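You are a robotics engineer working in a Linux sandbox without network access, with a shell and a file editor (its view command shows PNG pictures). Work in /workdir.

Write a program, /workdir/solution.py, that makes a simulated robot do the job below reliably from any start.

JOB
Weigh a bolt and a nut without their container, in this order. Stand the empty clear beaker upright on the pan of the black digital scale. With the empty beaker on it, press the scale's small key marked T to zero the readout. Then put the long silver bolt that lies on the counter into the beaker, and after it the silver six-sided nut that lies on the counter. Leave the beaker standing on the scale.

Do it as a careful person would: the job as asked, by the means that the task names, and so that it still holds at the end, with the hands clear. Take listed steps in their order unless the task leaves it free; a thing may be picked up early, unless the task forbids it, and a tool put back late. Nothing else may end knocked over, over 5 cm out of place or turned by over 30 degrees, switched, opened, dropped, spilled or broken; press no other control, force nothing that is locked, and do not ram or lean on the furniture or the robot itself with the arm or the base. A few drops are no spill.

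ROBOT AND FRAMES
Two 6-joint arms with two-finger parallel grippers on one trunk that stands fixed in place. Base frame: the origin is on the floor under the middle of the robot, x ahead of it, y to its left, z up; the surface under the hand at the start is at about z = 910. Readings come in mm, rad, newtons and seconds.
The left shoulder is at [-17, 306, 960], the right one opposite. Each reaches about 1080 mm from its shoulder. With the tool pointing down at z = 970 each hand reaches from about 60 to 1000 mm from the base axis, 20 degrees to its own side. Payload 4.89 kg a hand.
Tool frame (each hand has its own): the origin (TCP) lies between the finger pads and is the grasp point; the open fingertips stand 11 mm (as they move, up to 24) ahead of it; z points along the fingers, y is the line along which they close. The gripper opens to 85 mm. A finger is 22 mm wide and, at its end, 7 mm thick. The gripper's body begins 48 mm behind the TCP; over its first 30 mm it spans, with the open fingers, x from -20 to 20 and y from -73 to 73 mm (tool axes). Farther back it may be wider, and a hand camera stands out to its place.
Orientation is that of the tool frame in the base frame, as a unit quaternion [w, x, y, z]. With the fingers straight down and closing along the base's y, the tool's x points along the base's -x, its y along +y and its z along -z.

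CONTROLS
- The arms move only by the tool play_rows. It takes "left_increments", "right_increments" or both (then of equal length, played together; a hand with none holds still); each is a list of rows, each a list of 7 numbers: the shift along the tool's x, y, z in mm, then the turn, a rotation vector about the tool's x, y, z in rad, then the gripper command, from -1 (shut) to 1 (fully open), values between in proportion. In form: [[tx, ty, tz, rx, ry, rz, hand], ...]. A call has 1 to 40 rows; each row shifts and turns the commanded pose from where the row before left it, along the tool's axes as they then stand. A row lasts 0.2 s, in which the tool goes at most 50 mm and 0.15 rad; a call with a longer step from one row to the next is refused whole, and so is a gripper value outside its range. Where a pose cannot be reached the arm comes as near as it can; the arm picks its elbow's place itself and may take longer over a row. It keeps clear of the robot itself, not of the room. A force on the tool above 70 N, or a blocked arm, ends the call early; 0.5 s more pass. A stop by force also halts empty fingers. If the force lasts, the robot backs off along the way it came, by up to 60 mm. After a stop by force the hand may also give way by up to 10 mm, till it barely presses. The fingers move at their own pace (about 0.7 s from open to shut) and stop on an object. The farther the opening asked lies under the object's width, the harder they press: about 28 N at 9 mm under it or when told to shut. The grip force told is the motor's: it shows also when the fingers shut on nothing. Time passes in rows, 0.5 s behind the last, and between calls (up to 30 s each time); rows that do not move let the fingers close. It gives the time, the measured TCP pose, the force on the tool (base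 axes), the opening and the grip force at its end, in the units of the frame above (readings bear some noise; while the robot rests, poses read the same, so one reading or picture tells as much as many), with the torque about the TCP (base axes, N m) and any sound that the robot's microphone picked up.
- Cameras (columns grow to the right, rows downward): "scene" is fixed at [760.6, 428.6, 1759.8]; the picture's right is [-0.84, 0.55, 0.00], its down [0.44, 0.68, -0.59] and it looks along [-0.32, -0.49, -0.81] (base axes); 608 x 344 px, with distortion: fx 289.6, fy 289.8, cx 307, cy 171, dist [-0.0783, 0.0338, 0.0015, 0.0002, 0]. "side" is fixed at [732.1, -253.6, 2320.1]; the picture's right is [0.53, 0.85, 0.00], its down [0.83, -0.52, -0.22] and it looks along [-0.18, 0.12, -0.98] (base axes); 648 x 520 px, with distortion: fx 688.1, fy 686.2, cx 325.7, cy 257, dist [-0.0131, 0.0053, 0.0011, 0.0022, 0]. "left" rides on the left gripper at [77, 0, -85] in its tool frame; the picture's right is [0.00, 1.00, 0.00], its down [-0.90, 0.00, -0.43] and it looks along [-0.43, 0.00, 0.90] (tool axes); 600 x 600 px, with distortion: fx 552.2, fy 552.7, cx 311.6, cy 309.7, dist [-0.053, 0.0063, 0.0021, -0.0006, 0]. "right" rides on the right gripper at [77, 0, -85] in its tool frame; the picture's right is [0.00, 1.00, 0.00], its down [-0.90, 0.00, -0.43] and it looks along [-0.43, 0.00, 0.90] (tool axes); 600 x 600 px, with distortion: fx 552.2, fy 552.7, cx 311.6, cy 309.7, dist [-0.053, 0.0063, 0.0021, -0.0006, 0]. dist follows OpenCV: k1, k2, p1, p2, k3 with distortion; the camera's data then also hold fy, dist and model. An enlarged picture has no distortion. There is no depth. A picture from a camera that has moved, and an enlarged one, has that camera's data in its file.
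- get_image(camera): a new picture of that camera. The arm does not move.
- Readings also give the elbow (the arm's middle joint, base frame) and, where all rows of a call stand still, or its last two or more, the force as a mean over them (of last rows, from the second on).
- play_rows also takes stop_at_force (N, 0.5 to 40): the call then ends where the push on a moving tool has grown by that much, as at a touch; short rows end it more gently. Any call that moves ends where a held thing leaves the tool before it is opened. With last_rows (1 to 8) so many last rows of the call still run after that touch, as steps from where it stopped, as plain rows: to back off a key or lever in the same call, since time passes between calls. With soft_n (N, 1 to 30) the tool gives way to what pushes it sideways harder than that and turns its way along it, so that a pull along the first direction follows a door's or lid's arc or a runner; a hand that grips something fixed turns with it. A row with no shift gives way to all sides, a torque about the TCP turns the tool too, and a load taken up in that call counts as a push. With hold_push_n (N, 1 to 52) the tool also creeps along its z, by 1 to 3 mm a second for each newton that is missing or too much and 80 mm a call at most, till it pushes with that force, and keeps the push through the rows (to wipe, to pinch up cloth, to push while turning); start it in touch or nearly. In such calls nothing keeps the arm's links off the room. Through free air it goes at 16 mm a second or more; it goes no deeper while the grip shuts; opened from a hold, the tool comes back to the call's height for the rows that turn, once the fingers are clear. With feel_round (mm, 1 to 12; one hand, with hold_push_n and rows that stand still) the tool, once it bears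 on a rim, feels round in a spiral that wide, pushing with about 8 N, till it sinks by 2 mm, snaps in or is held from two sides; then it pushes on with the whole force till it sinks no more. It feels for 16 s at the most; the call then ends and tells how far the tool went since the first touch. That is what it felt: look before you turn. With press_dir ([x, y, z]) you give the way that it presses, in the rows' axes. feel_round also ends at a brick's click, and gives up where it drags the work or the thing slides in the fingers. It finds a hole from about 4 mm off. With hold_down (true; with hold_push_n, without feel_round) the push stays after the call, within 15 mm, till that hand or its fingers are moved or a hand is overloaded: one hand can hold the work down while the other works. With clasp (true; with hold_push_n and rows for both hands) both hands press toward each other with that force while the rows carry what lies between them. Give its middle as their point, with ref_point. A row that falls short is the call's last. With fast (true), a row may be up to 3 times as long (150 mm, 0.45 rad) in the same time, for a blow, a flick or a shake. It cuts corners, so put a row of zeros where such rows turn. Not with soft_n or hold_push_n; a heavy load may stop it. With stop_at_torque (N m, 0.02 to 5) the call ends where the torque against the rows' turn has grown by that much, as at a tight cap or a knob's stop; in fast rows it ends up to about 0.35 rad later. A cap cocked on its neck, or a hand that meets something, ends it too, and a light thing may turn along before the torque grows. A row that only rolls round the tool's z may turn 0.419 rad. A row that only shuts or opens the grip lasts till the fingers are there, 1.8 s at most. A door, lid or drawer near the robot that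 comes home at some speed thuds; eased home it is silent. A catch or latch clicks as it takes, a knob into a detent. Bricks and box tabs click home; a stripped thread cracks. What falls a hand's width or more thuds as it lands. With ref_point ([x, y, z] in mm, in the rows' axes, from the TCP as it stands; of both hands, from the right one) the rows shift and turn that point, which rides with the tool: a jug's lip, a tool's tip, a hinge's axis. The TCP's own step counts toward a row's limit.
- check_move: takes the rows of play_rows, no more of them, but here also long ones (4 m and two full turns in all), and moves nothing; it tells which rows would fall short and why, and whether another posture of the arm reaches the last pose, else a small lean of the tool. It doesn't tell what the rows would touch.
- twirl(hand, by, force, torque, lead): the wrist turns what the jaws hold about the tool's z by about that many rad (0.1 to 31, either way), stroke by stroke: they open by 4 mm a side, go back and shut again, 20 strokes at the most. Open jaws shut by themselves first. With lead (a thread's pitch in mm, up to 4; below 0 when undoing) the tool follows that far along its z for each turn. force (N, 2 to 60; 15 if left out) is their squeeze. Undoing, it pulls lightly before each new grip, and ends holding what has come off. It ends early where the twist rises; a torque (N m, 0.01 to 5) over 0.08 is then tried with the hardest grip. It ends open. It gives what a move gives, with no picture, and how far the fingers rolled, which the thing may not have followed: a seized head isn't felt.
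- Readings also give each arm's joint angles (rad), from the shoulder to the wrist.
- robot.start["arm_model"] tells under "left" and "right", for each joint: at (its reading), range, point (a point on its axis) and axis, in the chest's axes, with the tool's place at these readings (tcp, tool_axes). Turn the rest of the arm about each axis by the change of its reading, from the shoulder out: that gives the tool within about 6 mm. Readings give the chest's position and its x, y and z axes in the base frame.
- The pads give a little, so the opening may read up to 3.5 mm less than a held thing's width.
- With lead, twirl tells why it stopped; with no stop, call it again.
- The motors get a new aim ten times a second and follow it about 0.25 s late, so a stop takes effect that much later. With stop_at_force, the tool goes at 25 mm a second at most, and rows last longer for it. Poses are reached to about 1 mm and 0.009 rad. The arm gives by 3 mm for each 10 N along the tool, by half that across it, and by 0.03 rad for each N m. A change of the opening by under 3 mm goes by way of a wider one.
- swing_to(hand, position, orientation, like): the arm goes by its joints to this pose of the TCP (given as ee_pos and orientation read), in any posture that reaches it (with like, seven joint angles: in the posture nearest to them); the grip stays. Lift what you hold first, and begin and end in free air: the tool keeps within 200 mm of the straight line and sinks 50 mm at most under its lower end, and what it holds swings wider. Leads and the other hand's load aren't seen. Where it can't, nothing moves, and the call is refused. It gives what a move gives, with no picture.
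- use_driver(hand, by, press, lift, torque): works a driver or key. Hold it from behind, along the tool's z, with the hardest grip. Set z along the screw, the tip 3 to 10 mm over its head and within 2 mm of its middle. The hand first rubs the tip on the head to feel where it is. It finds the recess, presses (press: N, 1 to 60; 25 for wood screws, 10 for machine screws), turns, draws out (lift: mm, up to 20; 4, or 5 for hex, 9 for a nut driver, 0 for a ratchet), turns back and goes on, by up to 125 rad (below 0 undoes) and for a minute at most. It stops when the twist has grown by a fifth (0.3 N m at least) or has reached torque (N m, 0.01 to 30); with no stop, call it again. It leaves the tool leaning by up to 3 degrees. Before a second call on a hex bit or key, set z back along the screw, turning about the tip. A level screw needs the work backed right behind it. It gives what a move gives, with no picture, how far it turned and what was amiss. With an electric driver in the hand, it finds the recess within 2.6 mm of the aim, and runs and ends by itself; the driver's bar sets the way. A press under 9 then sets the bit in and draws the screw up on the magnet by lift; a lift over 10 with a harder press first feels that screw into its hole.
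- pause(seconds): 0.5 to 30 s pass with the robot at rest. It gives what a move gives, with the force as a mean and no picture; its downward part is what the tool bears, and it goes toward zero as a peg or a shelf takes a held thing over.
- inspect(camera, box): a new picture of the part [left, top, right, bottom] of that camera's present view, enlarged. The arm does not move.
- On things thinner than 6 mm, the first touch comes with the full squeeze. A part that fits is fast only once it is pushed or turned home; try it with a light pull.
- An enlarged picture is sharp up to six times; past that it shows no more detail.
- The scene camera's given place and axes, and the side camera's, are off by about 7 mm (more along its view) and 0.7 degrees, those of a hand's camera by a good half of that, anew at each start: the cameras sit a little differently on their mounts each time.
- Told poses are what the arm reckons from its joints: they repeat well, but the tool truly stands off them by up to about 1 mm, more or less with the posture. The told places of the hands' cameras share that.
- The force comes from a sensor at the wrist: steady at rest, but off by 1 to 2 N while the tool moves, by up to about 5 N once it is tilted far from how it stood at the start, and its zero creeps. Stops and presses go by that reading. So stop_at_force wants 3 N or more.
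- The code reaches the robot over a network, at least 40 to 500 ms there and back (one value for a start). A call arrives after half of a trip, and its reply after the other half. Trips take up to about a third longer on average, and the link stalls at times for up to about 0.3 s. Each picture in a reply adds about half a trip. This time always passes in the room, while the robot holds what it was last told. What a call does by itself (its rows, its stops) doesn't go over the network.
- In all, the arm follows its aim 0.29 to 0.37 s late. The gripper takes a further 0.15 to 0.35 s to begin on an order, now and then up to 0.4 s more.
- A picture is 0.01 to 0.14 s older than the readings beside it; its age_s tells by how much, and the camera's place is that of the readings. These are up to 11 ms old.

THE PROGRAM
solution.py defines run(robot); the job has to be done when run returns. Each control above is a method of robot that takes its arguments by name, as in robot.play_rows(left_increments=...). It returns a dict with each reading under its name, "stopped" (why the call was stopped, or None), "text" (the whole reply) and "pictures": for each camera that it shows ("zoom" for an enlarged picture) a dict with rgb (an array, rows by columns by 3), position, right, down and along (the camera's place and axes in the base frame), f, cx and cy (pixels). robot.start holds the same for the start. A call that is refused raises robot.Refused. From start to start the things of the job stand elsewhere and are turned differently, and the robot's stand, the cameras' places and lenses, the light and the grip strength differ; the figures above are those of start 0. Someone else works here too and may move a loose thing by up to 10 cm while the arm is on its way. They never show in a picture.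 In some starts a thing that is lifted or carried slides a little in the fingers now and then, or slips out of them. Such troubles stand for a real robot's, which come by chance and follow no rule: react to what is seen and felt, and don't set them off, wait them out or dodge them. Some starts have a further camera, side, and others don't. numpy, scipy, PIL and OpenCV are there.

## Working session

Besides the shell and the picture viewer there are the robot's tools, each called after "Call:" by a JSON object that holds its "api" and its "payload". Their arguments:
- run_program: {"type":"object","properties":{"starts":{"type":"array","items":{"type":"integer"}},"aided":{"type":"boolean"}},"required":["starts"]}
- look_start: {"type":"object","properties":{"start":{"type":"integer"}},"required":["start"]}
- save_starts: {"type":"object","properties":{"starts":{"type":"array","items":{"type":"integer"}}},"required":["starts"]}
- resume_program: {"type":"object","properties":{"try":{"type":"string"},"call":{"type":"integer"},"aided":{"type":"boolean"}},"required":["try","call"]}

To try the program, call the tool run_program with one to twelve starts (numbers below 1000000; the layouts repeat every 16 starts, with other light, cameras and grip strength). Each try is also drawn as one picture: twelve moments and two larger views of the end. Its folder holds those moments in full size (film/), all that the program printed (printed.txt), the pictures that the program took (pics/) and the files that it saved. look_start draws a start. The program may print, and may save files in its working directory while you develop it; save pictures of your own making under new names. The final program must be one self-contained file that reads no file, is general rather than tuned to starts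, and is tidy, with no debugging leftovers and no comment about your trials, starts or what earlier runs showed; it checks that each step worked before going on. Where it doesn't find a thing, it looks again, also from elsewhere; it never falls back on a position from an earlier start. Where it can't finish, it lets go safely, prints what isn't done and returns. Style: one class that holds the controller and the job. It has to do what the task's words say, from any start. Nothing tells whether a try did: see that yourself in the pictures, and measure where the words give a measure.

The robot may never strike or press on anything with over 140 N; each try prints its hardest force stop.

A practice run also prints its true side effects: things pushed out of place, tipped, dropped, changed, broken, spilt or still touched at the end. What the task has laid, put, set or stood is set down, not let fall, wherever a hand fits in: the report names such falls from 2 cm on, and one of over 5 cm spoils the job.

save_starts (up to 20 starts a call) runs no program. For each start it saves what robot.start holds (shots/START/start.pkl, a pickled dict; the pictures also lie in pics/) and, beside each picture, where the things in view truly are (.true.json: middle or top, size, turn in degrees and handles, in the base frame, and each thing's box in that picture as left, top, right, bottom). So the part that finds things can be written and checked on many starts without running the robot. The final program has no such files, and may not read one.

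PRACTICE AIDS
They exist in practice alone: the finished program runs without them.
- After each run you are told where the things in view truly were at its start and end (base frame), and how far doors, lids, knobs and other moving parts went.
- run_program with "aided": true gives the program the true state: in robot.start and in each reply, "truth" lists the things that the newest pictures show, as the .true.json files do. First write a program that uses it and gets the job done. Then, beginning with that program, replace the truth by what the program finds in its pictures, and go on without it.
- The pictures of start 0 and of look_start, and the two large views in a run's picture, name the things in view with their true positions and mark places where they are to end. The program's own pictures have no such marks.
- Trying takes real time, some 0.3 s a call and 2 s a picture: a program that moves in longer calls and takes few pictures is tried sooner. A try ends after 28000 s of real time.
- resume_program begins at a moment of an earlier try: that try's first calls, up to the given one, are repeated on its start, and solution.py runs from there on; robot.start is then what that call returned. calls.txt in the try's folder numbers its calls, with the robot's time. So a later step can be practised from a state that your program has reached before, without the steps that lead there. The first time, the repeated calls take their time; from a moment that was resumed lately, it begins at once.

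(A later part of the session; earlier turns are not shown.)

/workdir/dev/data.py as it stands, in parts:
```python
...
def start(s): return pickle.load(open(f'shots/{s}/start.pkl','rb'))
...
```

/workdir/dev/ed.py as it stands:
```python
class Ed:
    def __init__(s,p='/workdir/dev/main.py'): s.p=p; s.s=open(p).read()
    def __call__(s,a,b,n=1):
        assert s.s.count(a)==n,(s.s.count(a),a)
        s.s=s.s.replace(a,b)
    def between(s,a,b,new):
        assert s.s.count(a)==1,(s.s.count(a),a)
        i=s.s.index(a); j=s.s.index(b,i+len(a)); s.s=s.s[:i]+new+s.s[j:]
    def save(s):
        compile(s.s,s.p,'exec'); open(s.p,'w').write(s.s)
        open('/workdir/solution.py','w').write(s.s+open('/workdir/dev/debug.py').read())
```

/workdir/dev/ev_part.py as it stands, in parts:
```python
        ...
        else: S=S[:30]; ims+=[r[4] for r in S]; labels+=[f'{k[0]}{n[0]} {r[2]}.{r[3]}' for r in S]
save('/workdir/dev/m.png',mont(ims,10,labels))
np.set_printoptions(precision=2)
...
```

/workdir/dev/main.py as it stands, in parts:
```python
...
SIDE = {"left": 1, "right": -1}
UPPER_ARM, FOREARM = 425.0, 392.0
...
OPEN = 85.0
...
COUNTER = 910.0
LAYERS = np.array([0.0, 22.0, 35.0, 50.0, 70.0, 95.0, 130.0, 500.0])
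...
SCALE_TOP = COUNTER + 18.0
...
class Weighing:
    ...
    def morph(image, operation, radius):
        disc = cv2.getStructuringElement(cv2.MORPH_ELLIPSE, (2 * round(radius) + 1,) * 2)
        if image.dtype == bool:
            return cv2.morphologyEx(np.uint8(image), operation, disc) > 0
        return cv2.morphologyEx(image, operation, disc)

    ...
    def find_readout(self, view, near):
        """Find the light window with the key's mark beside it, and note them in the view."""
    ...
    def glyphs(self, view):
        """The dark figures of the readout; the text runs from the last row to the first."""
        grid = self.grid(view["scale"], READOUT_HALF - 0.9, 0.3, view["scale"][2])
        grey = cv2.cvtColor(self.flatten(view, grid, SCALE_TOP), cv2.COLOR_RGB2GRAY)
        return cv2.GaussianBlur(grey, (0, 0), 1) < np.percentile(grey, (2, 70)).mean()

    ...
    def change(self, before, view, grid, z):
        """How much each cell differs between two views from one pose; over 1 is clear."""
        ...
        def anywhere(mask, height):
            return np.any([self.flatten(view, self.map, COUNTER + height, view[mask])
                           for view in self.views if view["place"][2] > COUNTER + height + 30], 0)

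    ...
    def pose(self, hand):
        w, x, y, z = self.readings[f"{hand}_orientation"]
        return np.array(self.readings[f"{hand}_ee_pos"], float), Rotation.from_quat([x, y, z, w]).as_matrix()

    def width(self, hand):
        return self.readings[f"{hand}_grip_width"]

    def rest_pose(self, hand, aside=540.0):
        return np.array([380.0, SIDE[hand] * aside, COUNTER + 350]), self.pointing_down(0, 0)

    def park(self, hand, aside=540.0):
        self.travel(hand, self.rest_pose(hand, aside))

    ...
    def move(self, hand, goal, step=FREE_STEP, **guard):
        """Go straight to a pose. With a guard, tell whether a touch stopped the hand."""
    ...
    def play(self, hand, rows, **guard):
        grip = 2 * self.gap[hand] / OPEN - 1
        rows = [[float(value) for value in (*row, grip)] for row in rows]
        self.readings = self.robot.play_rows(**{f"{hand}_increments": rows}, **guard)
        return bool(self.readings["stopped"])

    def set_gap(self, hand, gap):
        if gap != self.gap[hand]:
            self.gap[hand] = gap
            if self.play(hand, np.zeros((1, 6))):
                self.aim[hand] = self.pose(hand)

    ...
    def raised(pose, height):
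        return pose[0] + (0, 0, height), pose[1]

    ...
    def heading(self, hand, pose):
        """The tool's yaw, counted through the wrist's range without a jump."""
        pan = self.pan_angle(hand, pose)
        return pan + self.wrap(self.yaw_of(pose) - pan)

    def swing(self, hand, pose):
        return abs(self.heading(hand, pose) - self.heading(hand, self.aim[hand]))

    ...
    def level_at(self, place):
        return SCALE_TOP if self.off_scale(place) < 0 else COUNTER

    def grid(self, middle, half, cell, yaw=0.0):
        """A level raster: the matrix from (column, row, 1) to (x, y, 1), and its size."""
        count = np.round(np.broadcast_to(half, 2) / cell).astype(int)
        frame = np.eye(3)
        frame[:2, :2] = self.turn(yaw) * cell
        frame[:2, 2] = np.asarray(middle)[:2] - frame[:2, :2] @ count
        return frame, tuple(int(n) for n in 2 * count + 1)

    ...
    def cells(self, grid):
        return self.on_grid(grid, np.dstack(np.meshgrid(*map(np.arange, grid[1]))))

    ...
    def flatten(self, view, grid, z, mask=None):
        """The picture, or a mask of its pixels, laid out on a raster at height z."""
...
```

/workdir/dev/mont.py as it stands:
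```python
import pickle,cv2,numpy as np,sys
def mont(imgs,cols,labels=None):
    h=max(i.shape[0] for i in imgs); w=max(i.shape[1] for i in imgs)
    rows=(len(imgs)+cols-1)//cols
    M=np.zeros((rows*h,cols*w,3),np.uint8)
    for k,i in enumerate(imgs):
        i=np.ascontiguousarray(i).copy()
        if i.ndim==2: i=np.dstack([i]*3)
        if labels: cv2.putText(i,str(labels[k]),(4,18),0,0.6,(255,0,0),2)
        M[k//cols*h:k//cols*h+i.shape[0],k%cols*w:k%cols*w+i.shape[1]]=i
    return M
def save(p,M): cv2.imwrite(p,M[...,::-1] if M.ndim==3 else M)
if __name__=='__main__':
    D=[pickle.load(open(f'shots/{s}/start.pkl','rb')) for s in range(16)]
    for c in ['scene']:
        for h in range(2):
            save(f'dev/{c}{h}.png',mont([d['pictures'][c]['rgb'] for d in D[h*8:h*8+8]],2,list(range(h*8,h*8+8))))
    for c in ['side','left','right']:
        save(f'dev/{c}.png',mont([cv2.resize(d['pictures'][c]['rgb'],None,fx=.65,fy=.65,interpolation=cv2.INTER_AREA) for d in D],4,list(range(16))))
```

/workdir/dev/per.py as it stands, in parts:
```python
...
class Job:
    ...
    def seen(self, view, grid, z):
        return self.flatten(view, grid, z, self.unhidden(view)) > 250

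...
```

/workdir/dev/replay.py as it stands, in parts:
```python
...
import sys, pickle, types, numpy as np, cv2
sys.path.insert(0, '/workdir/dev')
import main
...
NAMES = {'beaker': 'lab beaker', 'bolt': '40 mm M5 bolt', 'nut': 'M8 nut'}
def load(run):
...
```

```bash
cd /workdir; python3 - <<'EOF'
import sys; sys.path.insert(0,'/workdir/dev')
from ed import Ed
rep=Ed()
rep('''        bare = self.flatten(view, grid, z, view["bare"])
        labels''','''        labels''')
rep.between('''            ring = self.morph(patch''','''        return found

    # ---------------------------------------------------------------- obstacles''','''            found.append(dict(place=place, yaw=yaw, period=period, length=length))
''')
rep('''                    and limits["width"][0] < width < limits["width"][1] and seen[patch].all()):
''','''                    and limits["width"][0] < width < limits["width"][1] and seen[patch].all()
                    and np.ptp(np.percentile(light[patch], (3, 97))) > limits["contrast"]):
''')
rep.between('''# Per part: the limits''','''TRIES = 8''','''# Per part: the limits of its outline's length and width, its least contrast, the limits
# of the opening that holds it, the fingertips' height when they close on it, and how far
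# under the rim the TCP gets before the knuckles meet the glass.
PARTS = {
    "bolt": dict(length=(36, 52), width=(3, 12), contrast=0.25, held=(3, 11), tips=0.2, depth=18.5),
    "nut": dict(length=(9, 19), width=(5, 18), contrast=0.42, held=(4, 17), tips=1.0, depth=17.5),
}

''')
rep('''        found = [thing for thing in found if thing["level"] == self.level_at(thing["place"])]
''','''        found = [thing for thing in found
                 if thing["level"] == self.level_at(thing["place"]) and thing["place"][0] > NEAREST]
''')
rep('''ROOM = 15.0  # clearance that the arm keeps where it can
''','''ROOM = 15.0  # clearance that the arm keeps where it can
NEAREST, WRIST_NEAREST = 330.0, 140.0  # least x of a thing to be handled, and of a wrist
''')
rep('''LAYERS = np.array([0.0, 22.0, 35.0, 50.0, 70.0, 95.0, 130.0, 500.0])
''','''LAYERS = np.array([0.0, 22.0, 35.0, 50.0, 70.0, 95.0, 130.0, 500.0])
OVERHANG = 32.0  # how far a tall thing's doors and handles may stand out over its foot
''')
rep('''        self.front = None  # x of the counter's front edge
''','''        self.missed = []  # places that a hand set out for and did not get to
''')
rep('''        counts = free.sum(axis=0)
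        self.front = cells[0, np.argmax(counts > 0.5 * counts.max()), 0]
        free |= cells[..., 0] < self.front + 30
''','''        free |= cells[..., 0] < NEAREST + 40
''')
rep("self.front + 100","NEAREST + 110")
rep('''        self.clearance = []
        for height in LAYERS[:-1]:
            free |= anywhere("bare", height) | (~tall & (height == LAYERS[-2]))
            open_space = np.uint8(self.morph(free, cv2.MORPH_CLOSE, 1))
''','''        tall = self.morph(tall, cv2.MORPH_DILATE, OVERHANG / cell)
        self.clearance = []
        for height in LAYERS[:-1]:
            free |= anywhere("bare", height) | (height == LAYERS[-2])
            open_space = np.uint8(self.morph(free, cv2.MORPH_CLOSE, 1) & ~(tall & (height > 40)))
''')
rep('''        balls += [(0, 0, -z, 42) for z in (125, 165, 205, 245, 275)]
''','''        balls += [(0, 0, -125, 42)] + [(0, 0, -z, 47) for z in (165, 200, 235, 270)]
''')
rep('''        if out < 40 or span > UPPER_ARM + FOREARM - 12 or abs(self.heading(hand, pose) - pan) > 2.9:
            return None
''','''        if (out < 40 or span > UPPER_ARM + FOREARM - 12 or bend[0] < WRIST_NEAREST
                or abs(self.heading(hand, pose) - pan) > 2.9):
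            return None
''')
rep('''    def swing(self, hand, pose):
        return abs(self.heading(hand, pose) - self.heading(hand, self.aim[hand]))
''','''    def effort(self, hand, pose):
        """How far the hand has to turn for a pose; much more where it has failed to get there."""
        failures = sum(np.linalg.norm(place - pose[0]) < 40 for place in self.missed)
        return abs(self.heading(hand, pose) - self.heading(hand, self.aim[hand])) + 20 * failures
''')
rep("self.swing(","self.effort(",3)
rep('''        self.park("left" if hand == "right" else "right")
''','''        other = "left" if hand == "right" else "right"
        if self.off_rest(other) > 10:
            self.park(other)
''')
rep('''    def at_work(self):
        """The hand that is not parked."""
        return max(SIDE, key=lambda hand: np.linalg.norm(self.aim[hand][0] - self.rest_pose(hand)[0]))
''','''    def off_rest(self, hand):
        return np.linalg.norm(self.aim[hand][0] - self.rest_pose(hand)[0])

    def at_work(self):
        """The hand that is not parked."""
        return max(SIDE, key=self.off_rest)
''')
rep.between('''        if self.load and self.width(self.load["hand"])''','''    def play(''','''        lost = "left the tool" in (self.readings["stopped"] or "")
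        if self.load and (lost or self.width(self.load["hand"]) < max(self.load["width"] - 8, 2.5)):
            self.note_slip(start[0] if hand == self.load["hand"] else None)
        if lost:
            return self.move(hand, goal, step, **guard)
        if not (arrived or (stopped and guard)):
            self.missed.append(goal[0])
            raise RuntimeError(f"the {hand} hand did not get to its pose")
        return stopped

    def note_slip(self, since):
        """Note where the lost thing may be; come clear of the beaker before anything else."""
        (name, hand), self.load = (self.load["name"], self.load["hand"]), None
        place = self.aim[hand][0]
        if name == "beaker":
            self.set_gap(hand, OPEN)
            self.move(hand, self.raised(self.aim[hand], COUNTER + 155 - place[2]), 15)
        elif since is not None:
            place = (place + since) / 2
        self.put_at(name, place[:2])
        raise RuntimeError(f"the {name} slipped out of the fingers")

    def put_at(self, name, place):
        self.things[name] = dict(self.things[name], place=place, level=self.level_at(place))

''')
rep('''            place = self.aim[hand][0][:2]
            self.things[name] = dict(self.things[name], place=place, level=self.level_at(place))
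''','''            self.put_at(name, self.aim[hand][0][:2])
''')
rep("1.2 + min(growth, 3.5)",'PARTS[name]["tips"] + min(growth, 3.5)')
rep('''        earlier = [] if last else self.views[::-1]
''','''        earlier = [view for view in self.views[::-1]
                   if not last and view["beaker_stands"] == self.beaker_stands]
''')
rep('''            view.update(pose=self.pose(camera), aim=self.aim[camera], gap=self.width(camera))
''','''            view.update(pose=self.pose(camera), aim=self.aim[camera], gap=self.width(camera),
                        beaker_stands=self.beaker_stands)
''')
rep.save()
EOF
python3 - <<'EOF'
import sys,glob,os,itertools; sys.path.insert(0,'/workdir/dev')
from replay import *
ims=[];lab=[]
for s in (0,1,2,5,6,7,8,10):
    w=load(f'008_start{s}')
    O=[(i,v) for i,v in enumerate(w.views) if v['axes'][2,2]<-0.995 and abs(v['place'][2]-1238)<8 and w.find_readout(v,w.scale)]
    for (i,a),(j,b) in itertools.pairwise(O):
        was,now=w.glyphs(a),w.glyphs(b)
        d=[((was&~w.morph(now,cv2.MORPH_DILATE,r))|(now&~w.morph(was,cv2.MORPH_DILATE,r))).sum() for r in (1,2,3)]
        middle=b['things']['beaker']['place']; grid=w.grid(middle,170,0.5); ch=w.change(a,b,grid,SCALE_TOP+4); rad=np.linalg.norm(w.cells(grid)-middle,axis=2)
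        n=lambda v:sum(930<v['truth'].get(NAMES[k],{'centre':[0,0,0]})['centre'][2]<945 for k in PARTS)
        print(s,i,j,n(a),n(b),d,((ch>1)&(rad<30)).sum()/4)
        if n(a)!=n(b): ims.append(w.flatten(b,w.grid(middle-(40,0),(85,45),0.4),932)); lab.append(f'{s}.{j}')
save('/workdir/dev/m.png',mont(ims,4,lab))
EOF
```

```text
0 23 29 0 1 [np.int64(884), np.int64(775), np.int64(683)] 249.0
0 29 40 1 2 [np.int64(3257), np.int64(3060), np.int64(2919)] 172.75
1 22 26 0 0 [np.int64(7), np.int64(0), np.int64(0)] 0.0
1 26 30 0 0 [np.int64(0), np.int64(0), np.int64(0)] 0.0
1 30 34 0 0 [np.int64(4), np.int64(0), np.int64(0)] 0.0
1 34 39 0 1 [np.int64(253), np.int64(126), np.int64(79)] 276.75
1 39 40 1 1 [np.int64(0), np.int64(0), np.int64(0)] 0.0
1 40 58 1 1 [np.int64(0), np.int64(0), np.int64(0)] 0.0
1 58 69 1 1 [np.int64(0), np.int64(0), np.int64(0)] 0.0
2 22 28 0 0 [np.int64(0), np.int64(0), np.int64(0)] 0.0
2 28 33 0 1 [np.int64(909), np.int64(799), np.int64(706)] 251.0
2 33 40 1 2 [np.int64(3362), np.int64(3171), np.int64(3010)] 78.5
5 22 30 0 0 [np.int64(6), np.int64(0), np.int64(0)] 0.0
5 30 34 0 0 [np.int64(4), np.int64(0), np.int64(0)] 0.0
5 34 38 0 0 [np.int64(15), np.int64(0), np.int64(0)] 0.0
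5 38 43 0 1 [np.int64(244), np.int64(131), np.int64(87)] 271.0
5 43 44 1 1 [np.int64(0), np.int64(0), np.int64(0)] 0.0
5 44 63 1 1 [np.int64(0), np.int64(0), np.int64(0)] 0.0
5 63 82 1 1 [np.int64(6), np.int64(0), np.int64(0)] 0.0
5 82 100 1 1 [np.int64(11), np.int64(0), np.int64(0)] 0.0
6 28 33 0 1 [np.int64(878), np.int64(771), np.int64(675)] 237.5
6 33 39 1 2 [np.int64(3371), np.int64(3157), np.int64(3003)] 346.75
7 24 29 0 1 [np.int64(989), np.int64(836), np.int64(734)] 249.5
7 29 37 1 2 [np.int64(3371), np.int64(3170), np.int64(3017)] 166.0
8 23 54 0 1 [np.int64(892), np.int64(785), np.int64(692)] 264.75
8 54 79 1 2 [np.int64(3327), np.int64(3124), np.int64(2957)] 113.25
10 23 40 0 1 [np.int64(930), np.int64(812), np.int64(711)] 231.0
10 40 45 1 2 [np.int64(3463), np.int64(3260), np.int64(3097)] 78.75
```

View /workdir/dev/m.png

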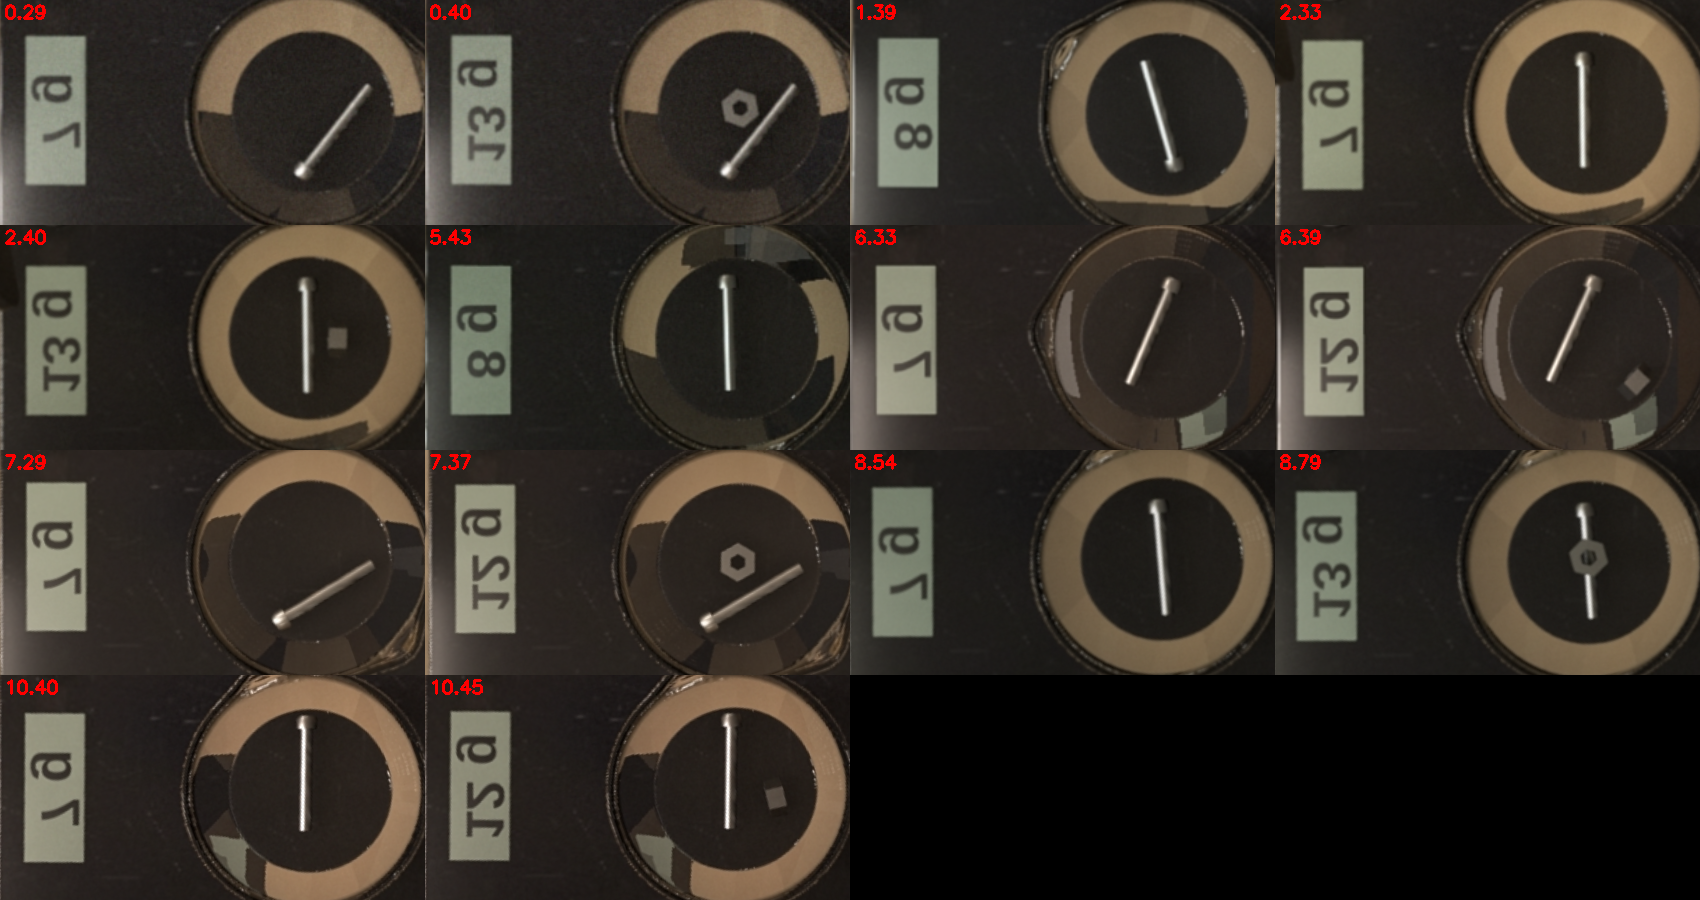

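```bash
cd /workdir; python3 - <<'EOF'
import sys; sys.path.insert(0,'/workdir/dev')
from ed import Ed
rep=Ed()
rep('''        weighed = (was ^ now).sum() > 0.35 * (was | now).sum()
''','''        weighed = ((was | now) & ~self.morph(was & now, cv2.MORPH_DILATE, 2)).sum() > 50
''')
rep.save()
EOF
grep -h -A3 "over\b" /dev/null; grep -h " 100[2-9]\.[0-9]\] .* 3 " runs/008_start*/log.txt | cut -c1-150
```

```text
 177.8    l 12 [ 537.8  -53.5 1004.4] yaw -90 lean 0 w 6.8 3  
 259.8    l 12 [ 538.2  -53.  1005.4] yaw 90 lean 0 w 13.3 3  
 263.1    l 12 [ 539.5   67.  1003.8] yaw -89 lean 0 w 6.7 3  
 221.9    l 12 [ 686.7   -1.7 1004.2] yaw 90 lean 0 w 8.0 3  
 269.8    l 12 [ 687.4   -3.1 1005.9] yaw -90 lean 0 w 12.8 3  
 196.8    l 12 [ 702.2   49.1 1003.8] yaw 90 lean 0 w 6.8 3  
 261.4    l 12 [ 702.6   47.5 1005.1] yaw -90 lean 0 w 12.8 3  
 266.9    l 12 [ 537.9    2.1 1004.7] yaw -90 lean 0 w 6.8 3  
 172.7    r 12 [ 466.4   -0.7 1004.2] yaw 90 lean 0 w 6.8 3  
 227.8    l 12 [ 465.3   -2.  1005.4] yaw -90 lean 0 w 12.8 3  
 153.7    l 12 [ 538.3 -105.4 1003.9] yaw -89 lean 0 w 6.7 3  
 220.3    r 12 [ 536.8 -105.4 1006.1] yaw 90 lean 0 w 12.8 3  
 467.8    l 12 [ 633.7  -53.  1005.5] yaw 90 lean 0 w 13.2 3  
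```

Call:
{"api": "run_program", "payload": {"starts": [1,3,4,5,8,9,11,12,13,14,15,7], "aided": true}}

```text
start 1: the program ran to its end; ended at 219 s after 110 calls; force stops 0; side effects: none; picture: runs/009_start1/film.png
truly, at the start (base frame, mm): lab beaker middle [663.0, -293.0, 957.0], turned 35.0 degrees; kitchen scale pan top [538.0, 67.0, 928.0], turned -90.0 degrees; kitchen scale tare button middle [434.0, 12.0, 929.0], slid to -0.0 (shut 0.0, open 2.0); 40 mm M5 bolt middle [612.0, 220.0, 914.0], turned -3.0 degrees; M8 nut middle [804.0, 194.0, 913.0], turned 66.0 degrees; black printer door middle [648.0, -542.0, 1132.0], turned to 0.0 degrees (shut 0.0, open 100.0); kitchen scale middle [520.0, 67.0, 919.0], turned -90.0 degrees; black printer head middle [770.0, -526.0, 1240.0], slid to -0.0 (shut -70.0, open 100.0)
truly, at the end (base frame, mm): lab beaker middle [537.0, 66.0, 975.0], turned 35.0 degrees; kitchen scale pan top [538.0, 67.0, 928.0], turned -90.0 degrees; kitchen scale tare button middle [434.0, 12.0, 929.0], slid to -0.0 (shut 0.0, open 2.0); 40 mm M5 bolt middle [537.0, 75.0, 934.0], turned -68.0 degrees; M8 nut middle [539.0, 68.0, 941.0], turned 14.0 degrees; black printer door middle [648.0, -542.0, 1132.0], turned to 0.0 degrees (shut 0.0, open 100.0); small carton right flap middle [540.0, 633.0, 1020.0], turned to -0.0 degrees (shut 0.0, open 150.0); small carton middle [540.0, 685.0, 964.0], turned -90.0 degrees; insulating tape middle [500.0, 397.0, 919.0], turned -90.0 degrees; black printer head middle [770.0, -526.0, 1240.0], slid to -0.0 (shut -70.0, open 100.0)
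truly, parts that move: kitchen scale tare button slides from 0 (shut) to 2 (open) mm: -0 at the start, -0 to 1.5 on the way, -0 at the end; black printer door turns from 0 (shut) to 100 (open) degrees: 0 at the start, 0 to 0 on the way, 0 at the end; black printer head slides from -70 (shut) to 100 (open) mm: -0 at the start, -0 to -0 on the way, -0 at the end; small carton right flap turns from 0 (shut) to 150 (open) degrees: -0 at the start, -0 to -0 on the way, -0 at the end; small carton left flap turns from 0 (shut) to 150 (open) degrees: -0 at the start, -0 to -0 on the way, -0 at the end
Done: find the scale
Done: stand the beaker on the scale
Done: zero the readout
Done: put the bolt into the beaker
Done: put the nut into the beaker
cpu 20

start 3: the program ran to its end; ended at 240 s after 118 calls; force stops 0; side effects: none; picture: runs/009_start3/film.png
truly, at the start (base frame, mm): lab beaker middle [500.0, -443.0, 957.0], turned 69.0 degrees; kitchen scale pan top [538.0, -133.0, 928.0], turned -90.0 degrees; kitchen scale tare button middle [434.0, -188.0, 929.0], slid to -0.0 (shut 0.0, open 2.0); 40 mm M5 bolt middle [459.0, 288.0, 914.0], turned 40.0 degrees; M8 nut middle [701.0, 166.0, 913.0], turned -113.0 degrees; insulating tape middle [500.0, 197.0, 919.0], turned -90.0 degrees; kitchen scale middle [520.0, -133.0, 919.0], turned -90.0 degrees
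truly, at the end (base frame, mm): lab beaker middle [538.0, -135.0, 975.0], turned 68.0 degrees; kitchen scale pan top [538.0, -133.0, 928.0], turned -90.0 degrees; kitchen scale tare button middle [434.0, -188.0, 929.0], slid to -0.0 (shut 0.0, open 2.0); 40 mm M5 bolt middle [537.0, -132.0, 935.0], turned 41.0 degrees; M8 nut middle [543.0, -138.0, 938.0], turned -136.0 degrees; black printer door middle [648.0, -542.0, 1132.0], turned to 0.0 degrees (shut 0.0, open 100.0); small carton right flap middle [540.0, 633.0, 1020.0], turned to -0.0 degrees (shut 0.0, open 150.0); small carton left flap middle [540.0, 738.0, 1020.0], turned to -0.0 degrees (shut 0.0, open 150.0); small carton middle [540.0, 685.0, 964.0], turned -90.0 degrees; black printer head middle [770.0, -526.0, 1240.0], slid to -0.0 (shut -70.0, open 100.0)
truly, parts that move: kitchen scale tare button slides from 0 (shut) to 2 (open) mm: -0 at the start, -0 to 1.5 on the way, -0 at the end; small carton right flap turns from 0 (shut) to 150 (open) degrees: -0 at the start, -0 to -0 on the way, -0 at the end; small carton left flap turns from 0 (shut) to 150 (open) degrees: -0 at the start, -0 to -0 on the way, -0 at the end; black printer door turns from 0 (shut) to 100 (open) degrees: 0 at the start, 0 to 0 on the way, 0 at the end; black printer head slides from -70 (shut) to 100 (open) mm: -0 at the start, -0 to -0 on the way, -0 at the end
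Done: find the scale
Done: stand the beaker on the scale
Done: zero the readout
Done: put the bolt into the beaker
Done: put the nut into the beaker
cpu 20

start 4: the program ran to its end; ended at 317 s after 136 calls; force stops 0; side effects: none; picture: runs/009_start4/film.png
truly, at the start (base frame, mm): lab beaker middle [601.0, -174.0, 957.0], turned 175.0 degrees; kitchen scale pan top [538.0, 141.0, 928.0], turned -90.0 degrees; kitchen scale tare button middle [434.0, 86.0, 929.0], slid to -0.0 (shut 0.0, open 2.0); 40 mm M5 bolt middle [414.0, 493.0, 914.0], turned -105.0 degrees; M8 nut middle [658.0, 157.0, 913.0], turned -168.0 degrees; kitchen scale middle [520.0, 141.0, 919.0], turned -90.0 degrees
truly, at the end (base frame, mm): lab beaker middle [540.0, 139.0, 975.0], turned 175.0 degrees; kitchen scale pan top [538.0, 141.0, 928.0], turned -90.0 degrees; kitchen scale tare button middle [434.0, 86.0, 929.0], slid to -0.0 (shut 0.0, open 2.0); 40 mm M5 bolt middle [531.0, 141.0, 936.0], turned -94.0 degrees; M8 nut middle [559.0, 136.0, 935.0], turned -65.0 degrees; small carton right flap middle [540.0, 583.0, 1020.0], turned to -0.0 degrees (shut 0.0, open 150.0); black printer door middle [648.0, -592.0, 1132.0], turned to 0.0 degrees (shut 0.0, open 100.0); small carton left flap middle [540.0, 688.0, 1020.0], turned to -0.0 degrees (shut 0.0, open 150.0); small carton middle [540.0, 635.0, 964.0], turned -90.0 degrees; insulating tape middle [500.0, 471.0, 919.0], turned -90.0 degrees; large carton right flap middle [613.0, 842.0, 1075.0], turned to -0.0 degrees (shut 0.0, open 150.0)
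truly, parts that move: kitchen scale tare button slides from 0 (shut) to 2 (open) mm: -0 at the start, -0 to 1.5 on the way, -0 at the end; small carton right flap turns from 0 (shut) to 150 (open) degrees: -0 at the start, -0 to -0 on the way, -0 at the end; small carton left flap turns from 0 (shut) to 150 (open) degrees: -0 at the start, -0 to -0 on the way, -0 at the end; large carton right flap turns from 0 (shut) to 150 (open) degrees: -0 at the start, -0 to -0 on the way, -0 at the end; black printer door turns from 0 (shut) to 100 (open) degrees: 0 at the start, 0 to 0 on the way, 0 at the end
Done: find the scale
Done: stand the beaker on the scale
Done: zero the readout
Trying to put the bolt into the beaker: the fingers missed the bolt
Done: put the bolt into the beaker
Done: put the nut into the beaker
cpu 23

start 5: the program ran to its end; ended at 223 s after 114 calls; force stops 0; side effects: none; picture: runs/009_start5/film.png
truly, at the start (base frame, mm): lab beaker middle [445.0, -146.0, 957.0], turned -102.0 degrees; kitchen scale pan top [538.0, 3.0, 928.0], turned -90.0 degrees; kitchen scale tare button middle [434.0, -52.0, 929.0], slid to -0.0 (shut 0.0, open 2.0); 40 mm M5 bolt middle [582.0, 282.0, 914.0], turned -141.0 degrees; M8 nut middle [621.0, 405.0, 913.0], turned 102.0 degrees; insulating tape middle [500.0, 333.0, 919.0], turned -90.0 degrees; kitchen scale middle [520.0, 3.0, 919.0], turned -90.0 degrees
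truly, at the end (base frame, mm): lab beaker middle [539.0, 3.0, 975.0], turned -103.0 degrees; kitchen scale pan top [538.0, 3.0, 928.0], turned -90.0 degrees; kitchen scale tare button middle [434.0, -52.0, 929.0], slid to -0.0 (shut 0.0, open 2.0); 40 mm M5 bolt middle [537.0, 8.0, 935.0], turned -89.0 degrees; M8 nut middle [547.0, -14.0, 938.0], turned 85.0 degrees; small carton right flap middle [540.0, 583.0, 1020.0], turned to -0.0 degrees (shut 0.0, open 150.0); black printer door middle [648.0, -592.0, 1132.0], turned to 0.0 degrees (shut 0.0, open 100.0); small carton left flap middle [540.0, 688.0, 1020.0], turned to -0.0 degrees (shut 0.0, open 150.0); small carton middle [540.0, 635.0, 964.0], turned -90.0 degrees; insulating tape middle [500.0, 333.0, 919.0], turned -90.0 degrees
truly, parts that move: kitchen scale tare button slides from 0 (shut) to 2 (open) mm: -0 at the start, -0 to 1.5 on the way, -0 at the end; small carton right flap turns from 0 (shut) to 150 (open) degrees: -0 at the start, -0 to -0 on the way, -0 at the end; small carton left flap turns from 0 (shut) to 150 (open) degrees: -0 at the start, -0 to -0 on the way, -0 at the end; black printer door turns from 0 (shut) to 100 (open) degrees: 0 at the start, 0 to 0 on the way, 0 at the end
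Done: find the scale
Done: stand the beaker on the scale
Done: zero the readout
Done: put the bolt into the beaker
Done: put the nut into the beaker
cpu 19

start 8: the program ran to its end; ended at 247 s after 118 calls; force stops 0; side effects: none; picture: runs/009_start8/film.png
truly, at the start (base frame, mm): lab beaker middle [486.0, -498.0, 957.0], turned 67.0 degrees; kitchen scale pan top [632.0, -50.0, 928.0], turned -90.0 degrees; kitchen scale tare button middle [528.0, -105.0, 929.0], slid to -0.0 (shut 0.0, open 2.0); 40 mm M5 bolt middle [371.0, 49.0, 914.0], turned 144.0 degrees; M8 nut middle [806.0, 335.0, 913.0], turned 13.0 degrees
truly, at the end (base frame, mm): lab beaker middle [633.0, -53.0, 975.0], turned 69.0 degrees; kitchen scale pan top [632.0, -50.0, 928.0], turned -90.0 degrees; kitchen scale tare button middle [528.0, -105.0, 929.0], slid to -0.0 (shut 0.0, open 2.0); 40 mm M5 bolt middle [643.0, -50.0, 935.0], turned 88.0 degrees; M8 nut middle [621.0, -59.0, 938.0], turned 15.0 degrees; small carton right flap middle [540.0, 583.0, 1020.0], turned to -0.0 degrees (shut 0.0, open 150.0); black printer door middle [648.0, -592.0, 1132.0], turned to 0.0 degrees (shut 0.0, open 100.0); small carton middle [540.0, 635.0, 964.0], turned -90.0 degrees; black printer head middle [770.0, -576.0, 1240.0], slid to -0.0 (shut -70.0, open 100.0)
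truly, parts that move: kitchen scale tare button slides from 0 (shut) to 2 (open) mm: -0 at the start, -0 to 1.6 on the way, -0 at the end; small carton right flap turns from 0 (shut) to 150 (open) degrees: -0 at the start, -0 to -0 on the way, -0 at the end; small carton left flap turns from 0 (shut) to 150 (open) degrees: -0 at the start, -0 to -0 on the way, -0 at the end; black printer door turns from 0 (shut) to 100 (open) degrees: 0 at the start, 0 to 0 on the way, 0 at the end; black printer head slides from -70 (shut) to 100 (open) mm: -0 at the start, -0 to -0 on the way, -0 at the end
Done: find the scale
Done: stand the beaker on the scale
Done: zero the readout
Done: put the bolt into the beaker
Done: put the nut into the beaker
cpu 24

start 9: the program ran to its end; ended at 268 s after 130 calls; force stops 0; side effects: none; picture: runs/009_start9/film.png
truly, at the start (base frame, mm): lab beaker middle [493.0, -613.0, 957.0], turned 119.0 degrees; kitchen scale pan top [538.0, -169.0, 928.0], turned -90.0 degrees; kitchen scale tare button middle [434.0, -224.0, 929.0], slid to -0.0 (shut 0.0, open 2.0); 40 mm M5 bolt middle [463.0, 55.0, 914.0], turned 143.0 degrees; M8 nut middle [782.0, 89.0, 913.0], turned 45.0 degrees; kitchen scale middle [520.0, -169.0, 919.0], turned -90.0 degrees; insulating tape middle [500.0, 161.0, 919.0], turned -90.0 degrees; black printer door middle [648.0, -542.0, 1132.0], turned to 0.0 degrees (shut 0.0, open 100.0)
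truly, at the end (base frame, mm): lab beaker middle [537.0, -172.0, 975.0], turned 119.0 degrees; kitchen scale pan top [538.0, -169.0, 928.0], turned -90.0 degrees; kitchen scale tare button middle [434.0, -224.0, 929.0], slid to -0.0 (shut 0.0, open 2.0); 40 mm M5 bolt middle [543.0, -178.0, 935.0], turned 75.0 degrees; M8 nut middle [529.0, -169.0, 935.0], turned 35.0 degrees; black printer door middle [648.0, -542.0, 1132.0], turned to 0.0 degrees (shut 0.0, open 100.0); small carton right flap middle [540.0, 633.0, 1020.0], turned to -0.0 degrees (shut 0.0, open 150.0); small carton left flap middle [540.0, 738.0, 1020.0], turned to -0.0 degrees (shut 0.0, open 150.0); small carton middle [540.0, 685.0, 964.0], turned -90.0 degrees; black printer head middle [770.0, -526.0, 1240.0], slid to -0.0 (shut -70.0, open 100.0)
truly, parts that move: kitchen scale tare button slides from 0 (shut) to 2 (open) mm: -0 at the start, -0 to 1.5 on the way, -0 at the end; black printer door turns from 0 (shut) to 100 (open) degrees: 0 at the start, 0 to 0 on the way, 0 at the end; small carton right flap turns from 0 (shut) to 150 (open) degrees: -0 at the start, -0 to -0 on the way, -0 at the end; small carton left flap turns from 0 (shut) to 150 (open) degrees: -0 at the start, -0 to -0 on the way, -0 at the end; black printer head slides from -70 (shut) to 100 (open) mm: -0 at the start, -0 to -0 on the way, -0 at the end
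Done: find the scale
Done: stand the beaker on the scale
Done: zero the readout
Done: put the bolt into the beaker
Trying to put the nut into the beaker: the nut slipped out of the fingers
Done: put the nut into the beaker
cpu 26

start 11: the program ran to its end; ended at 230 s after 110 calls; force stops 0; side effects: none; picture: runs/009_start11/film.png
truly, at the start (base frame, mm): lab beaker middle [439.0, -621.0, 957.0], turned -43.0 degrees; kitchen scale pan top [538.0, -220.0, 928.0], turned -90.0 degrees; kitchen scale tare button middle [434.0, -275.0, 929.0], slid to -0.0 (shut 0.0, open 2.0); 40 mm M5 bolt middle [600.0, -24.0, 914.0], turned 112.0 degrees; M8 nut middle [415.0, -111.0, 913.0], turned -67.0 degrees; insulating tape middle [500.0, 110.0, 919.0], turned -90.0 degrees; kitchen scale middle [520.0, -220.0, 919.0], turned -90.0 degrees
truly, at the end (base frame, mm): lab beaker middle [535.0, -220.0, 975.0], turned -44.0 degrees; kitchen scale pan top [538.0, -220.0, 928.0], turned -90.0 degrees; kitchen scale tare button middle [434.0, -275.0, 929.0], slid to -0.0 (shut 0.0, open 2.0); 40 mm M5 bolt middle [538.0, -222.0, 935.0], turned 88.0 degrees; M8 nut middle [536.0, -219.0, 941.0], turned -84.0 degrees; black printer door middle [648.0, -592.0, 1132.0], turned to 0.0 degrees (shut 0.0, open 100.0); black printer head middle [770.0, -576.0, 1240.0], slid to -0.0 (shut -70.0, open 100.0)
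truly, parts that move: kitchen scale tare button slides from 0 (shut) to 2 (open) mm: -0 at the start, -0 to 1.5 on the way, -0 at the end; small carton right flap turns from 0 (shut) to 150 (open) degrees: -0 at the start, -0 to -0 on the way, -0 at the end; small carton left flap turns from 0 (shut) to 150 (open) degrees: -0 at the start, -0 to -0 on the way, -0 at the end; black printer door turns from 0 (shut) to 100 (open) degrees: 0 at the start, 0 to 0 on the way, 0 at the end; black printer head slides from -70 (shut) to 100 (open) mm: -0 at the start, -0 to -0 on the way, -0 at the end
Done: find the scale
Done: stand the beaker on the scale
Done: zero the readout
Done: put the bolt into the beaker
Done: put the nut into the beaker
cpu 23

start 12: the program ran to its end; ended at 230 s after 127 calls; force stops 0; side effects: none; picture: runs/009_start12/film.png
truly, at the start (base frame, mm): lab beaker middle [421.0, -146.0, 957.0], turned -96.0 degrees; kitchen scale pan top [538.0, 125.0, 928.0], turned -90.0 degrees; kitchen scale tare button middle [434.0, 70.0, 929.0], slid to -0.0 (shut 0.0, open 2.0); 40 mm M5 bolt middle [647.0, 282.0, 914.0], turned -138.0 degrees; M8 nut middle [690.0, 440.0, 913.0], turned 148.0 degrees; insulating tape middle [500.0, 455.0, 919.0], turned -90.0 degrees; small carton right flap middle [540.0, 633.0, 1020.0], turned to -0.0 degrees (shut 0.0, open 150.0); kitchen scale middle [520.0, 125.0, 919.0], turned -90.0 degrees; small carton middle [540.0, 685.0, 964.0], turned -90.0 degrees
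truly, at the end (base frame, mm): lab beaker middle [538.0, 126.0, 975.0], turned -96.0 degrees; kitchen scale pan top [538.0, 125.0, 928.0], turned -90.0 degrees; kitchen scale tare button middle [434.0, 70.0, 929.0], slid to -0.0 (shut 0.0, open 2.0); 40 mm M5 bolt middle [531.0, 128.0, 935.0], turned -60.0 degrees; M8 nut middle [547.0, 131.0, 935.0], turned -106.0 degrees; black printer door middle [648.0, -542.0, 1132.0], turned to 0.0 degrees (shut 0.0, open 100.0); small carton right flap middle [540.0, 633.0, 1020.0], turned to -0.0 degrees (shut 0.0, open 150.0); small carton left flap middle [540.0, 738.0, 1020.0], turned to -0.0 degrees (shut 0.0, open 150.0); insulating tape middle [500.0, 455.0, 919.0], turned -90.0 degrees; small carton middle [540.0, 685.0, 964.0], turned -90.0 degrees; black printer head middle [770.0, -526.0, 1240.0], slid to -0.0 (shut -70.0, open 100.0)
truly, parts that move: kitchen scale tare button slides from 0 (shut) to 2 (open) mm: -0 at the start, -0 to 1.5 on the way, -0 at the end; small carton right flap turns from 0 (shut) to 150 (open) degrees: -0 at the start, -0 to -0 on the way, -0 at the end; small carton left flap turns from 0 (shut) to 150 (open) degrees: -0 at the start, -0 to -0 on the way, -0 at the end; black printer door turns from 0 (shut) to 100 (open) degrees: 0 at the start, 0 to 0 on the way, 0 at the end; black printer head slides from -70 (shut) to 100 (open) mm: -0 at the start, -0 to -0 on the way, -0 at the end
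Done: find the scale
Done: stand the beaker on the scale
Done: zero the readout
Done: put the bolt into the beaker
Trying to put the nut into the beaker: the nut slipped out of the fingers
Done: put the nut into the beaker
cpu 22

start 13: the program ran to its end; ended at 278 s after 132 calls; force stops 0; side effects: none; picture: runs/009_start13/film.png
truly, at the start (base frame, mm): lab beaker middle [789.0, -286.0, 957.0], turned -35.0 degrees; kitchen scale pan top [618.0, -50.0, 928.0], turned -90.0 degrees; kitchen scale tare button middle [514.0, -105.0, 929.0], slid to -0.0 (shut 0.0, open 2.0); 40 mm M5 bolt middle [444.0, 293.0, 914.0], turned 91.0 degrees; M8 nut middle [636.0, 377.0, 913.0], turned -77.0 degrees; insulating tape middle [580.0, 280.0, 919.0], turned -90.0 degrees; kitchen scale middle [600.0, -50.0, 919.0], turned -90.0 degrees
truly, at the end (base frame, mm): lab beaker middle [614.0, -51.0, 975.0], turned -37.0 degrees; kitchen scale pan top [618.0, -50.0, 928.0], turned -90.0 degrees; kitchen scale tare button middle [514.0, -105.0, 929.0], slid to -0.0 (shut 0.0, open 2.0); 40 mm M5 bolt middle [613.0, -59.0, 936.0], turned 89.0 degrees; M8 nut middle [626.0, -40.0, 938.0], turned -105.0 degrees; small carton right flap middle [540.0, 583.0, 1020.0], turned to -0.0 degrees (shut 0.0, open 150.0); black printer door middle [648.0, -592.0, 1132.0], turned to 0.0 degrees (shut 0.0, open 100.0); small carton left flap middle [540.0, 688.0, 1020.0], turned to -0.0 degrees (shut 0.0, open 150.0); small carton middle [540.0, 635.0, 964.0], turned -90.0 degrees; black printer head middle [770.0, -576.0, 1240.0], slid to -0.0 (shut -70.0, open 100.0)
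truly, parts that move: kitchen scale tare button slides from 0 (shut) to 2 (open) mm: -0 at the start, -0 to 1.5 on the way, -0 at the end; small carton right flap turns from 0 (shut) to 150 (open) degrees: -0 at the start, -0 to -0 on the way, -0 at the end; small carton left flap turns from 0 (shut) to 150 (open) degrees: -0 at the start, -0 to -0 on the way, -0 at the end; black printer door turns from 0 (shut) to 100 (open) degrees: 0 at the start, 0 to 0 on the way, 0 at the end; black printer head slides from -70 (shut) to 100 (open) mm: -0 at the start, -0 to -0 on the way, -0 at the end
Done: find the scale
Done: stand the beaker on the scale
Done: zero the readout
Done: put the bolt into the beaker
Done: put the nut into the beaker
cpu 28

start 14: the program ran to its end; ended at 247 s after 129 calls; force stops 0; side effects: none; picture: runs/009_start14/film.png
truly, at the start (base frame, mm): lab beaker middle [394.0, -124.0, 957.0], turned -69.0 degrees; kitchen scale pan top [538.0, 193.0, 928.0], turned -90.0 degrees; kitchen scale tare button middle [434.0, 138.0, 929.0], slid to -0.0 (shut 0.0, open 2.0); 40 mm M5 bolt middle [373.0, 226.0, 914.0], turned -120.0 degrees; M8 nut middle [508.0, 362.0, 913.0], turned -114.0 degrees; kitchen scale middle [520.0, 193.0, 919.0], turned -90.0 degrees; insulating tape middle [500.0, 523.0, 919.0], turned -90.0 degrees; small carton right flap middle [540.0, 633.0, 1020.0], turned to -0.0 degrees (shut 0.0, open 150.0)
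truly, at the end (base frame, mm): lab beaker middle [538.0, 194.0, 975.0], turned -74.0 degrees; kitchen scale pan top [538.0, 193.0, 928.0], turned -90.0 degrees; kitchen scale tare button middle [434.0, 138.0, 929.0], slid to -0.0 (shut 0.0, open 2.0); 40 mm M5 bolt middle [539.0, 198.0, 936.0], turned -92.0 degrees; M8 nut middle [539.0, 193.0, 941.0], turned -150.0 degrees; black printer door middle [648.0, -542.0, 1132.0], turned to 0.0 degrees (shut 0.0, open 100.0); small carton right flap middle [540.0, 633.0, 1020.0], turned to -0.0 degrees (shut 0.0, open 150.0); small carton left flap middle [540.0, 738.0, 1020.0], turned to -0.0 degrees (shut 0.0, open 150.0); insulating tape middle [500.0, 523.0, 919.0], turned -90.0 degrees; small carton middle [540.0, 685.0, 964.0], turned -90.0 degrees
truly, parts that move: kitchen scale tare button slides from 0 (shut) to 2 (open) mm: -0 at the start, -0 to 1.5 on the way, -0 at the end; small carton right flap turns from 0 (shut) to 150 (open) degrees: -0 at the start, -0 to -0 on the way, -0 at the end; small carton left flap turns from 0 (shut) to 150 (open) degrees: -0 at the start, -0 to -0 on the way, -0 at the end; black printer door turns from 0 (shut) to 100 (open) degrees: 0 at the start, 0 to 0 on the way, 0 at the end
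Done: find the scale
Trying to stand the beaker on the scale: the beaker slid in the fingers
Done: stand the beaker on the scale
Done: zero the readout
Done: put the bolt into the beaker
Trying to put the nut into the beaker: the readout is not seen from above
Trying to put the nut into the beaker: the readout is not seen from above
Trying to put the nut into the beaker: the readout is not seen from above
Trying to put the nut into the beaker: the readout is not seen from above
Trying to put the nut into the beaker: the readout is not seen from above
Trying to put the nut into the beaker: the readout is not seen from above
Trying to put the nut into the beaker: the readout is not seen from above
Done: put the nut into the beaker
cpu 23

start 15: the program ran to its end; ended at 194 s after 107 calls; force stops 0; side effects: none; picture: runs/009_start15/film.png
truly, at the start (base frame, mm): lab beaker middle [362.0, -49.0, 957.0], turned -30.0 degrees; kitchen scale pan top [609.0, 50.0, 928.0], turned -90.0 degrees; kitchen scale tare button middle [505.0, -5.0, 929.0], slid to -0.0 (shut 0.0, open 2.0); 40 mm M5 bolt middle [690.0, 168.0, 914.0], turned 170.0 degrees; M8 nut middle [814.0, 366.0, 913.0], turned -135.0 degrees; insulating tape middle [571.0, 380.0, 919.0], turned -90.0 degrees; kitchen scale middle [591.0, 50.0, 919.0], turned -90.0 degrees
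truly, at the end (base frame, mm): lab beaker middle [605.0, 51.0, 975.0], turned -30.0 degrees; kitchen scale pan top [609.0, 50.0, 928.0], turned -90.0 degrees; kitchen scale tare button middle [505.0, -5.0, 929.0], slid to -0.0 (shut 0.0, open 2.0); 40 mm M5 bolt middle [621.0, 41.0, 935.0], turned 55.0 degrees; M8 nut middle [603.0, 52.0, 935.0], turned 162.0 degrees; black printer door middle [598.0, -492.0, 1132.0], turned to 0.0 degrees (shut 0.0, open 100.0); small carton right flap middle [490.0, 683.0, 1020.0], turned to -0.0 degrees (shut 0.0, open 150.0); small carton left flap middle [490.0, 788.0, 1020.0], turned to -0.0 degrees (shut 0.0, open 150.0); small carton middle [490.0, 735.0, 964.0], turned -90.0 degrees; insulating tape middle [571.0, 380.0, 919.0], turned -90.0 degrees; black 3D printer middle [750.0, -514.0, 1113.0], turned -90.0 degrees
truly, parts that move: kitchen scale tare button slides from 0 (shut) to 2 (open) mm: -0 at the start, -0 to 1.5 on the way, -0 at the end; small carton right flap turns from 0 (shut) to 150 (open) degrees: -0 at the start, -0 to -0 on the way, -0 at the end; small carton left flap turns from 0 (shut) to 150 (open) degrees: -0 at the start, -0 to -0 on the way, -0 at the end; black printer door turns from 0 (shut) to 100 (open) degrees: 0 at the start, 0 to 0 on the way, 0 at the end; black printer head slides from -70 (shut) to 100 (open) mm: -0 at the start, -0 to -0 on the way, -0 at the end
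Done: find the scale
Done: stand the beaker on the scale
Done: zero the readout
Done: put the bolt into the beaker
Done: put the nut into the beaker
cpu 18

start 7: the program ran to its end; ended at 220 s after 109 calls; force stops 0; side effects: none; picture: runs/009_start7/film.png
truly, at the start (base frame, mm): lab beaker middle [570.0, -544.0, 957.0], turned -139.0 degrees; kitchen scale pan top [538.0, -108.0, 928.0], turned -90.0 degrees; kitchen scale tare button middle [434.0, -163.0, 929.0], slid to -0.0 (shut 0.0, open 2.0); 40 mm M5 bolt middle [515.0, 17.0, 914.0], turned -2.0 degrees; M8 nut middle [735.0, 80.0, 913.0], turned 130.0 degrees; kitchen scale middle [520.0, -108.0, 919.0], turned -90.0 degrees; insulating tape middle [500.0, 222.0, 919.0], turned -90.0 degrees; black printer door middle [648.0, -592.0, 1132.0], turned to 0.0 degrees (shut 0.0, open 100.0)
truly, at the end (base frame, mm): lab beaker middle [538.0, -105.0, 975.0], turned -138.0 degrees; kitchen scale pan top [538.0, -108.0, 928.0], turned -90.0 degrees; kitchen scale tare button middle [434.0, -163.0, 929.0], slid to -0.0 (shut 0.0, open 2.0); 40 mm M5 bolt middle [535.0, -97.0, 935.0], turned -141.0 degrees; M8 nut middle [545.0, -115.0, 938.0], turned -125.0 degrees; small carton right flap middle [540.0, 583.0, 1020.0], turned to -0.0 degrees (shut 0.0, open 150.0); black printer door middle [648.0, -592.0, 1132.0], turned to 0.0 degrees (shut 0.0, open 100.0); small carton middle [540.0, 635.0, 964.0], turned -90.0 degrees; black printer head middle [770.0, -576.0, 1240.0], slid to -0.0 (shut -70.0, open 100.0)
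truly, parts that move: kitchen scale tare button slides from 0 (shut) to 2 (open) mm: -0 at the start, -0 to 1.5 on the way, -0 at the end; black printer door turns from 0 (shut) to 100 (open) degrees: 0 at the start, 0 to 0 on the way, 0 at the end; small carton right flap turns from 0 (shut) to 150 (open) degrees: -0 at the start, -0 to -0 on the way, -0 at the end; small carton left flap turns from 0 (shut) to 150 (open) degrees: -0 at the start, -0 to -0 on the way, -0 at the end; black printer head slides from -70 (shut) to 100 (open) mm: -0 at the start, -0 to -0 on the way, -0 at the end
Done: find the scale
Done: stand the beaker on the scale
Done: zero the readout
Done: put the bolt into the beaker
Done: put the nut into the beaker
cpu 23
```

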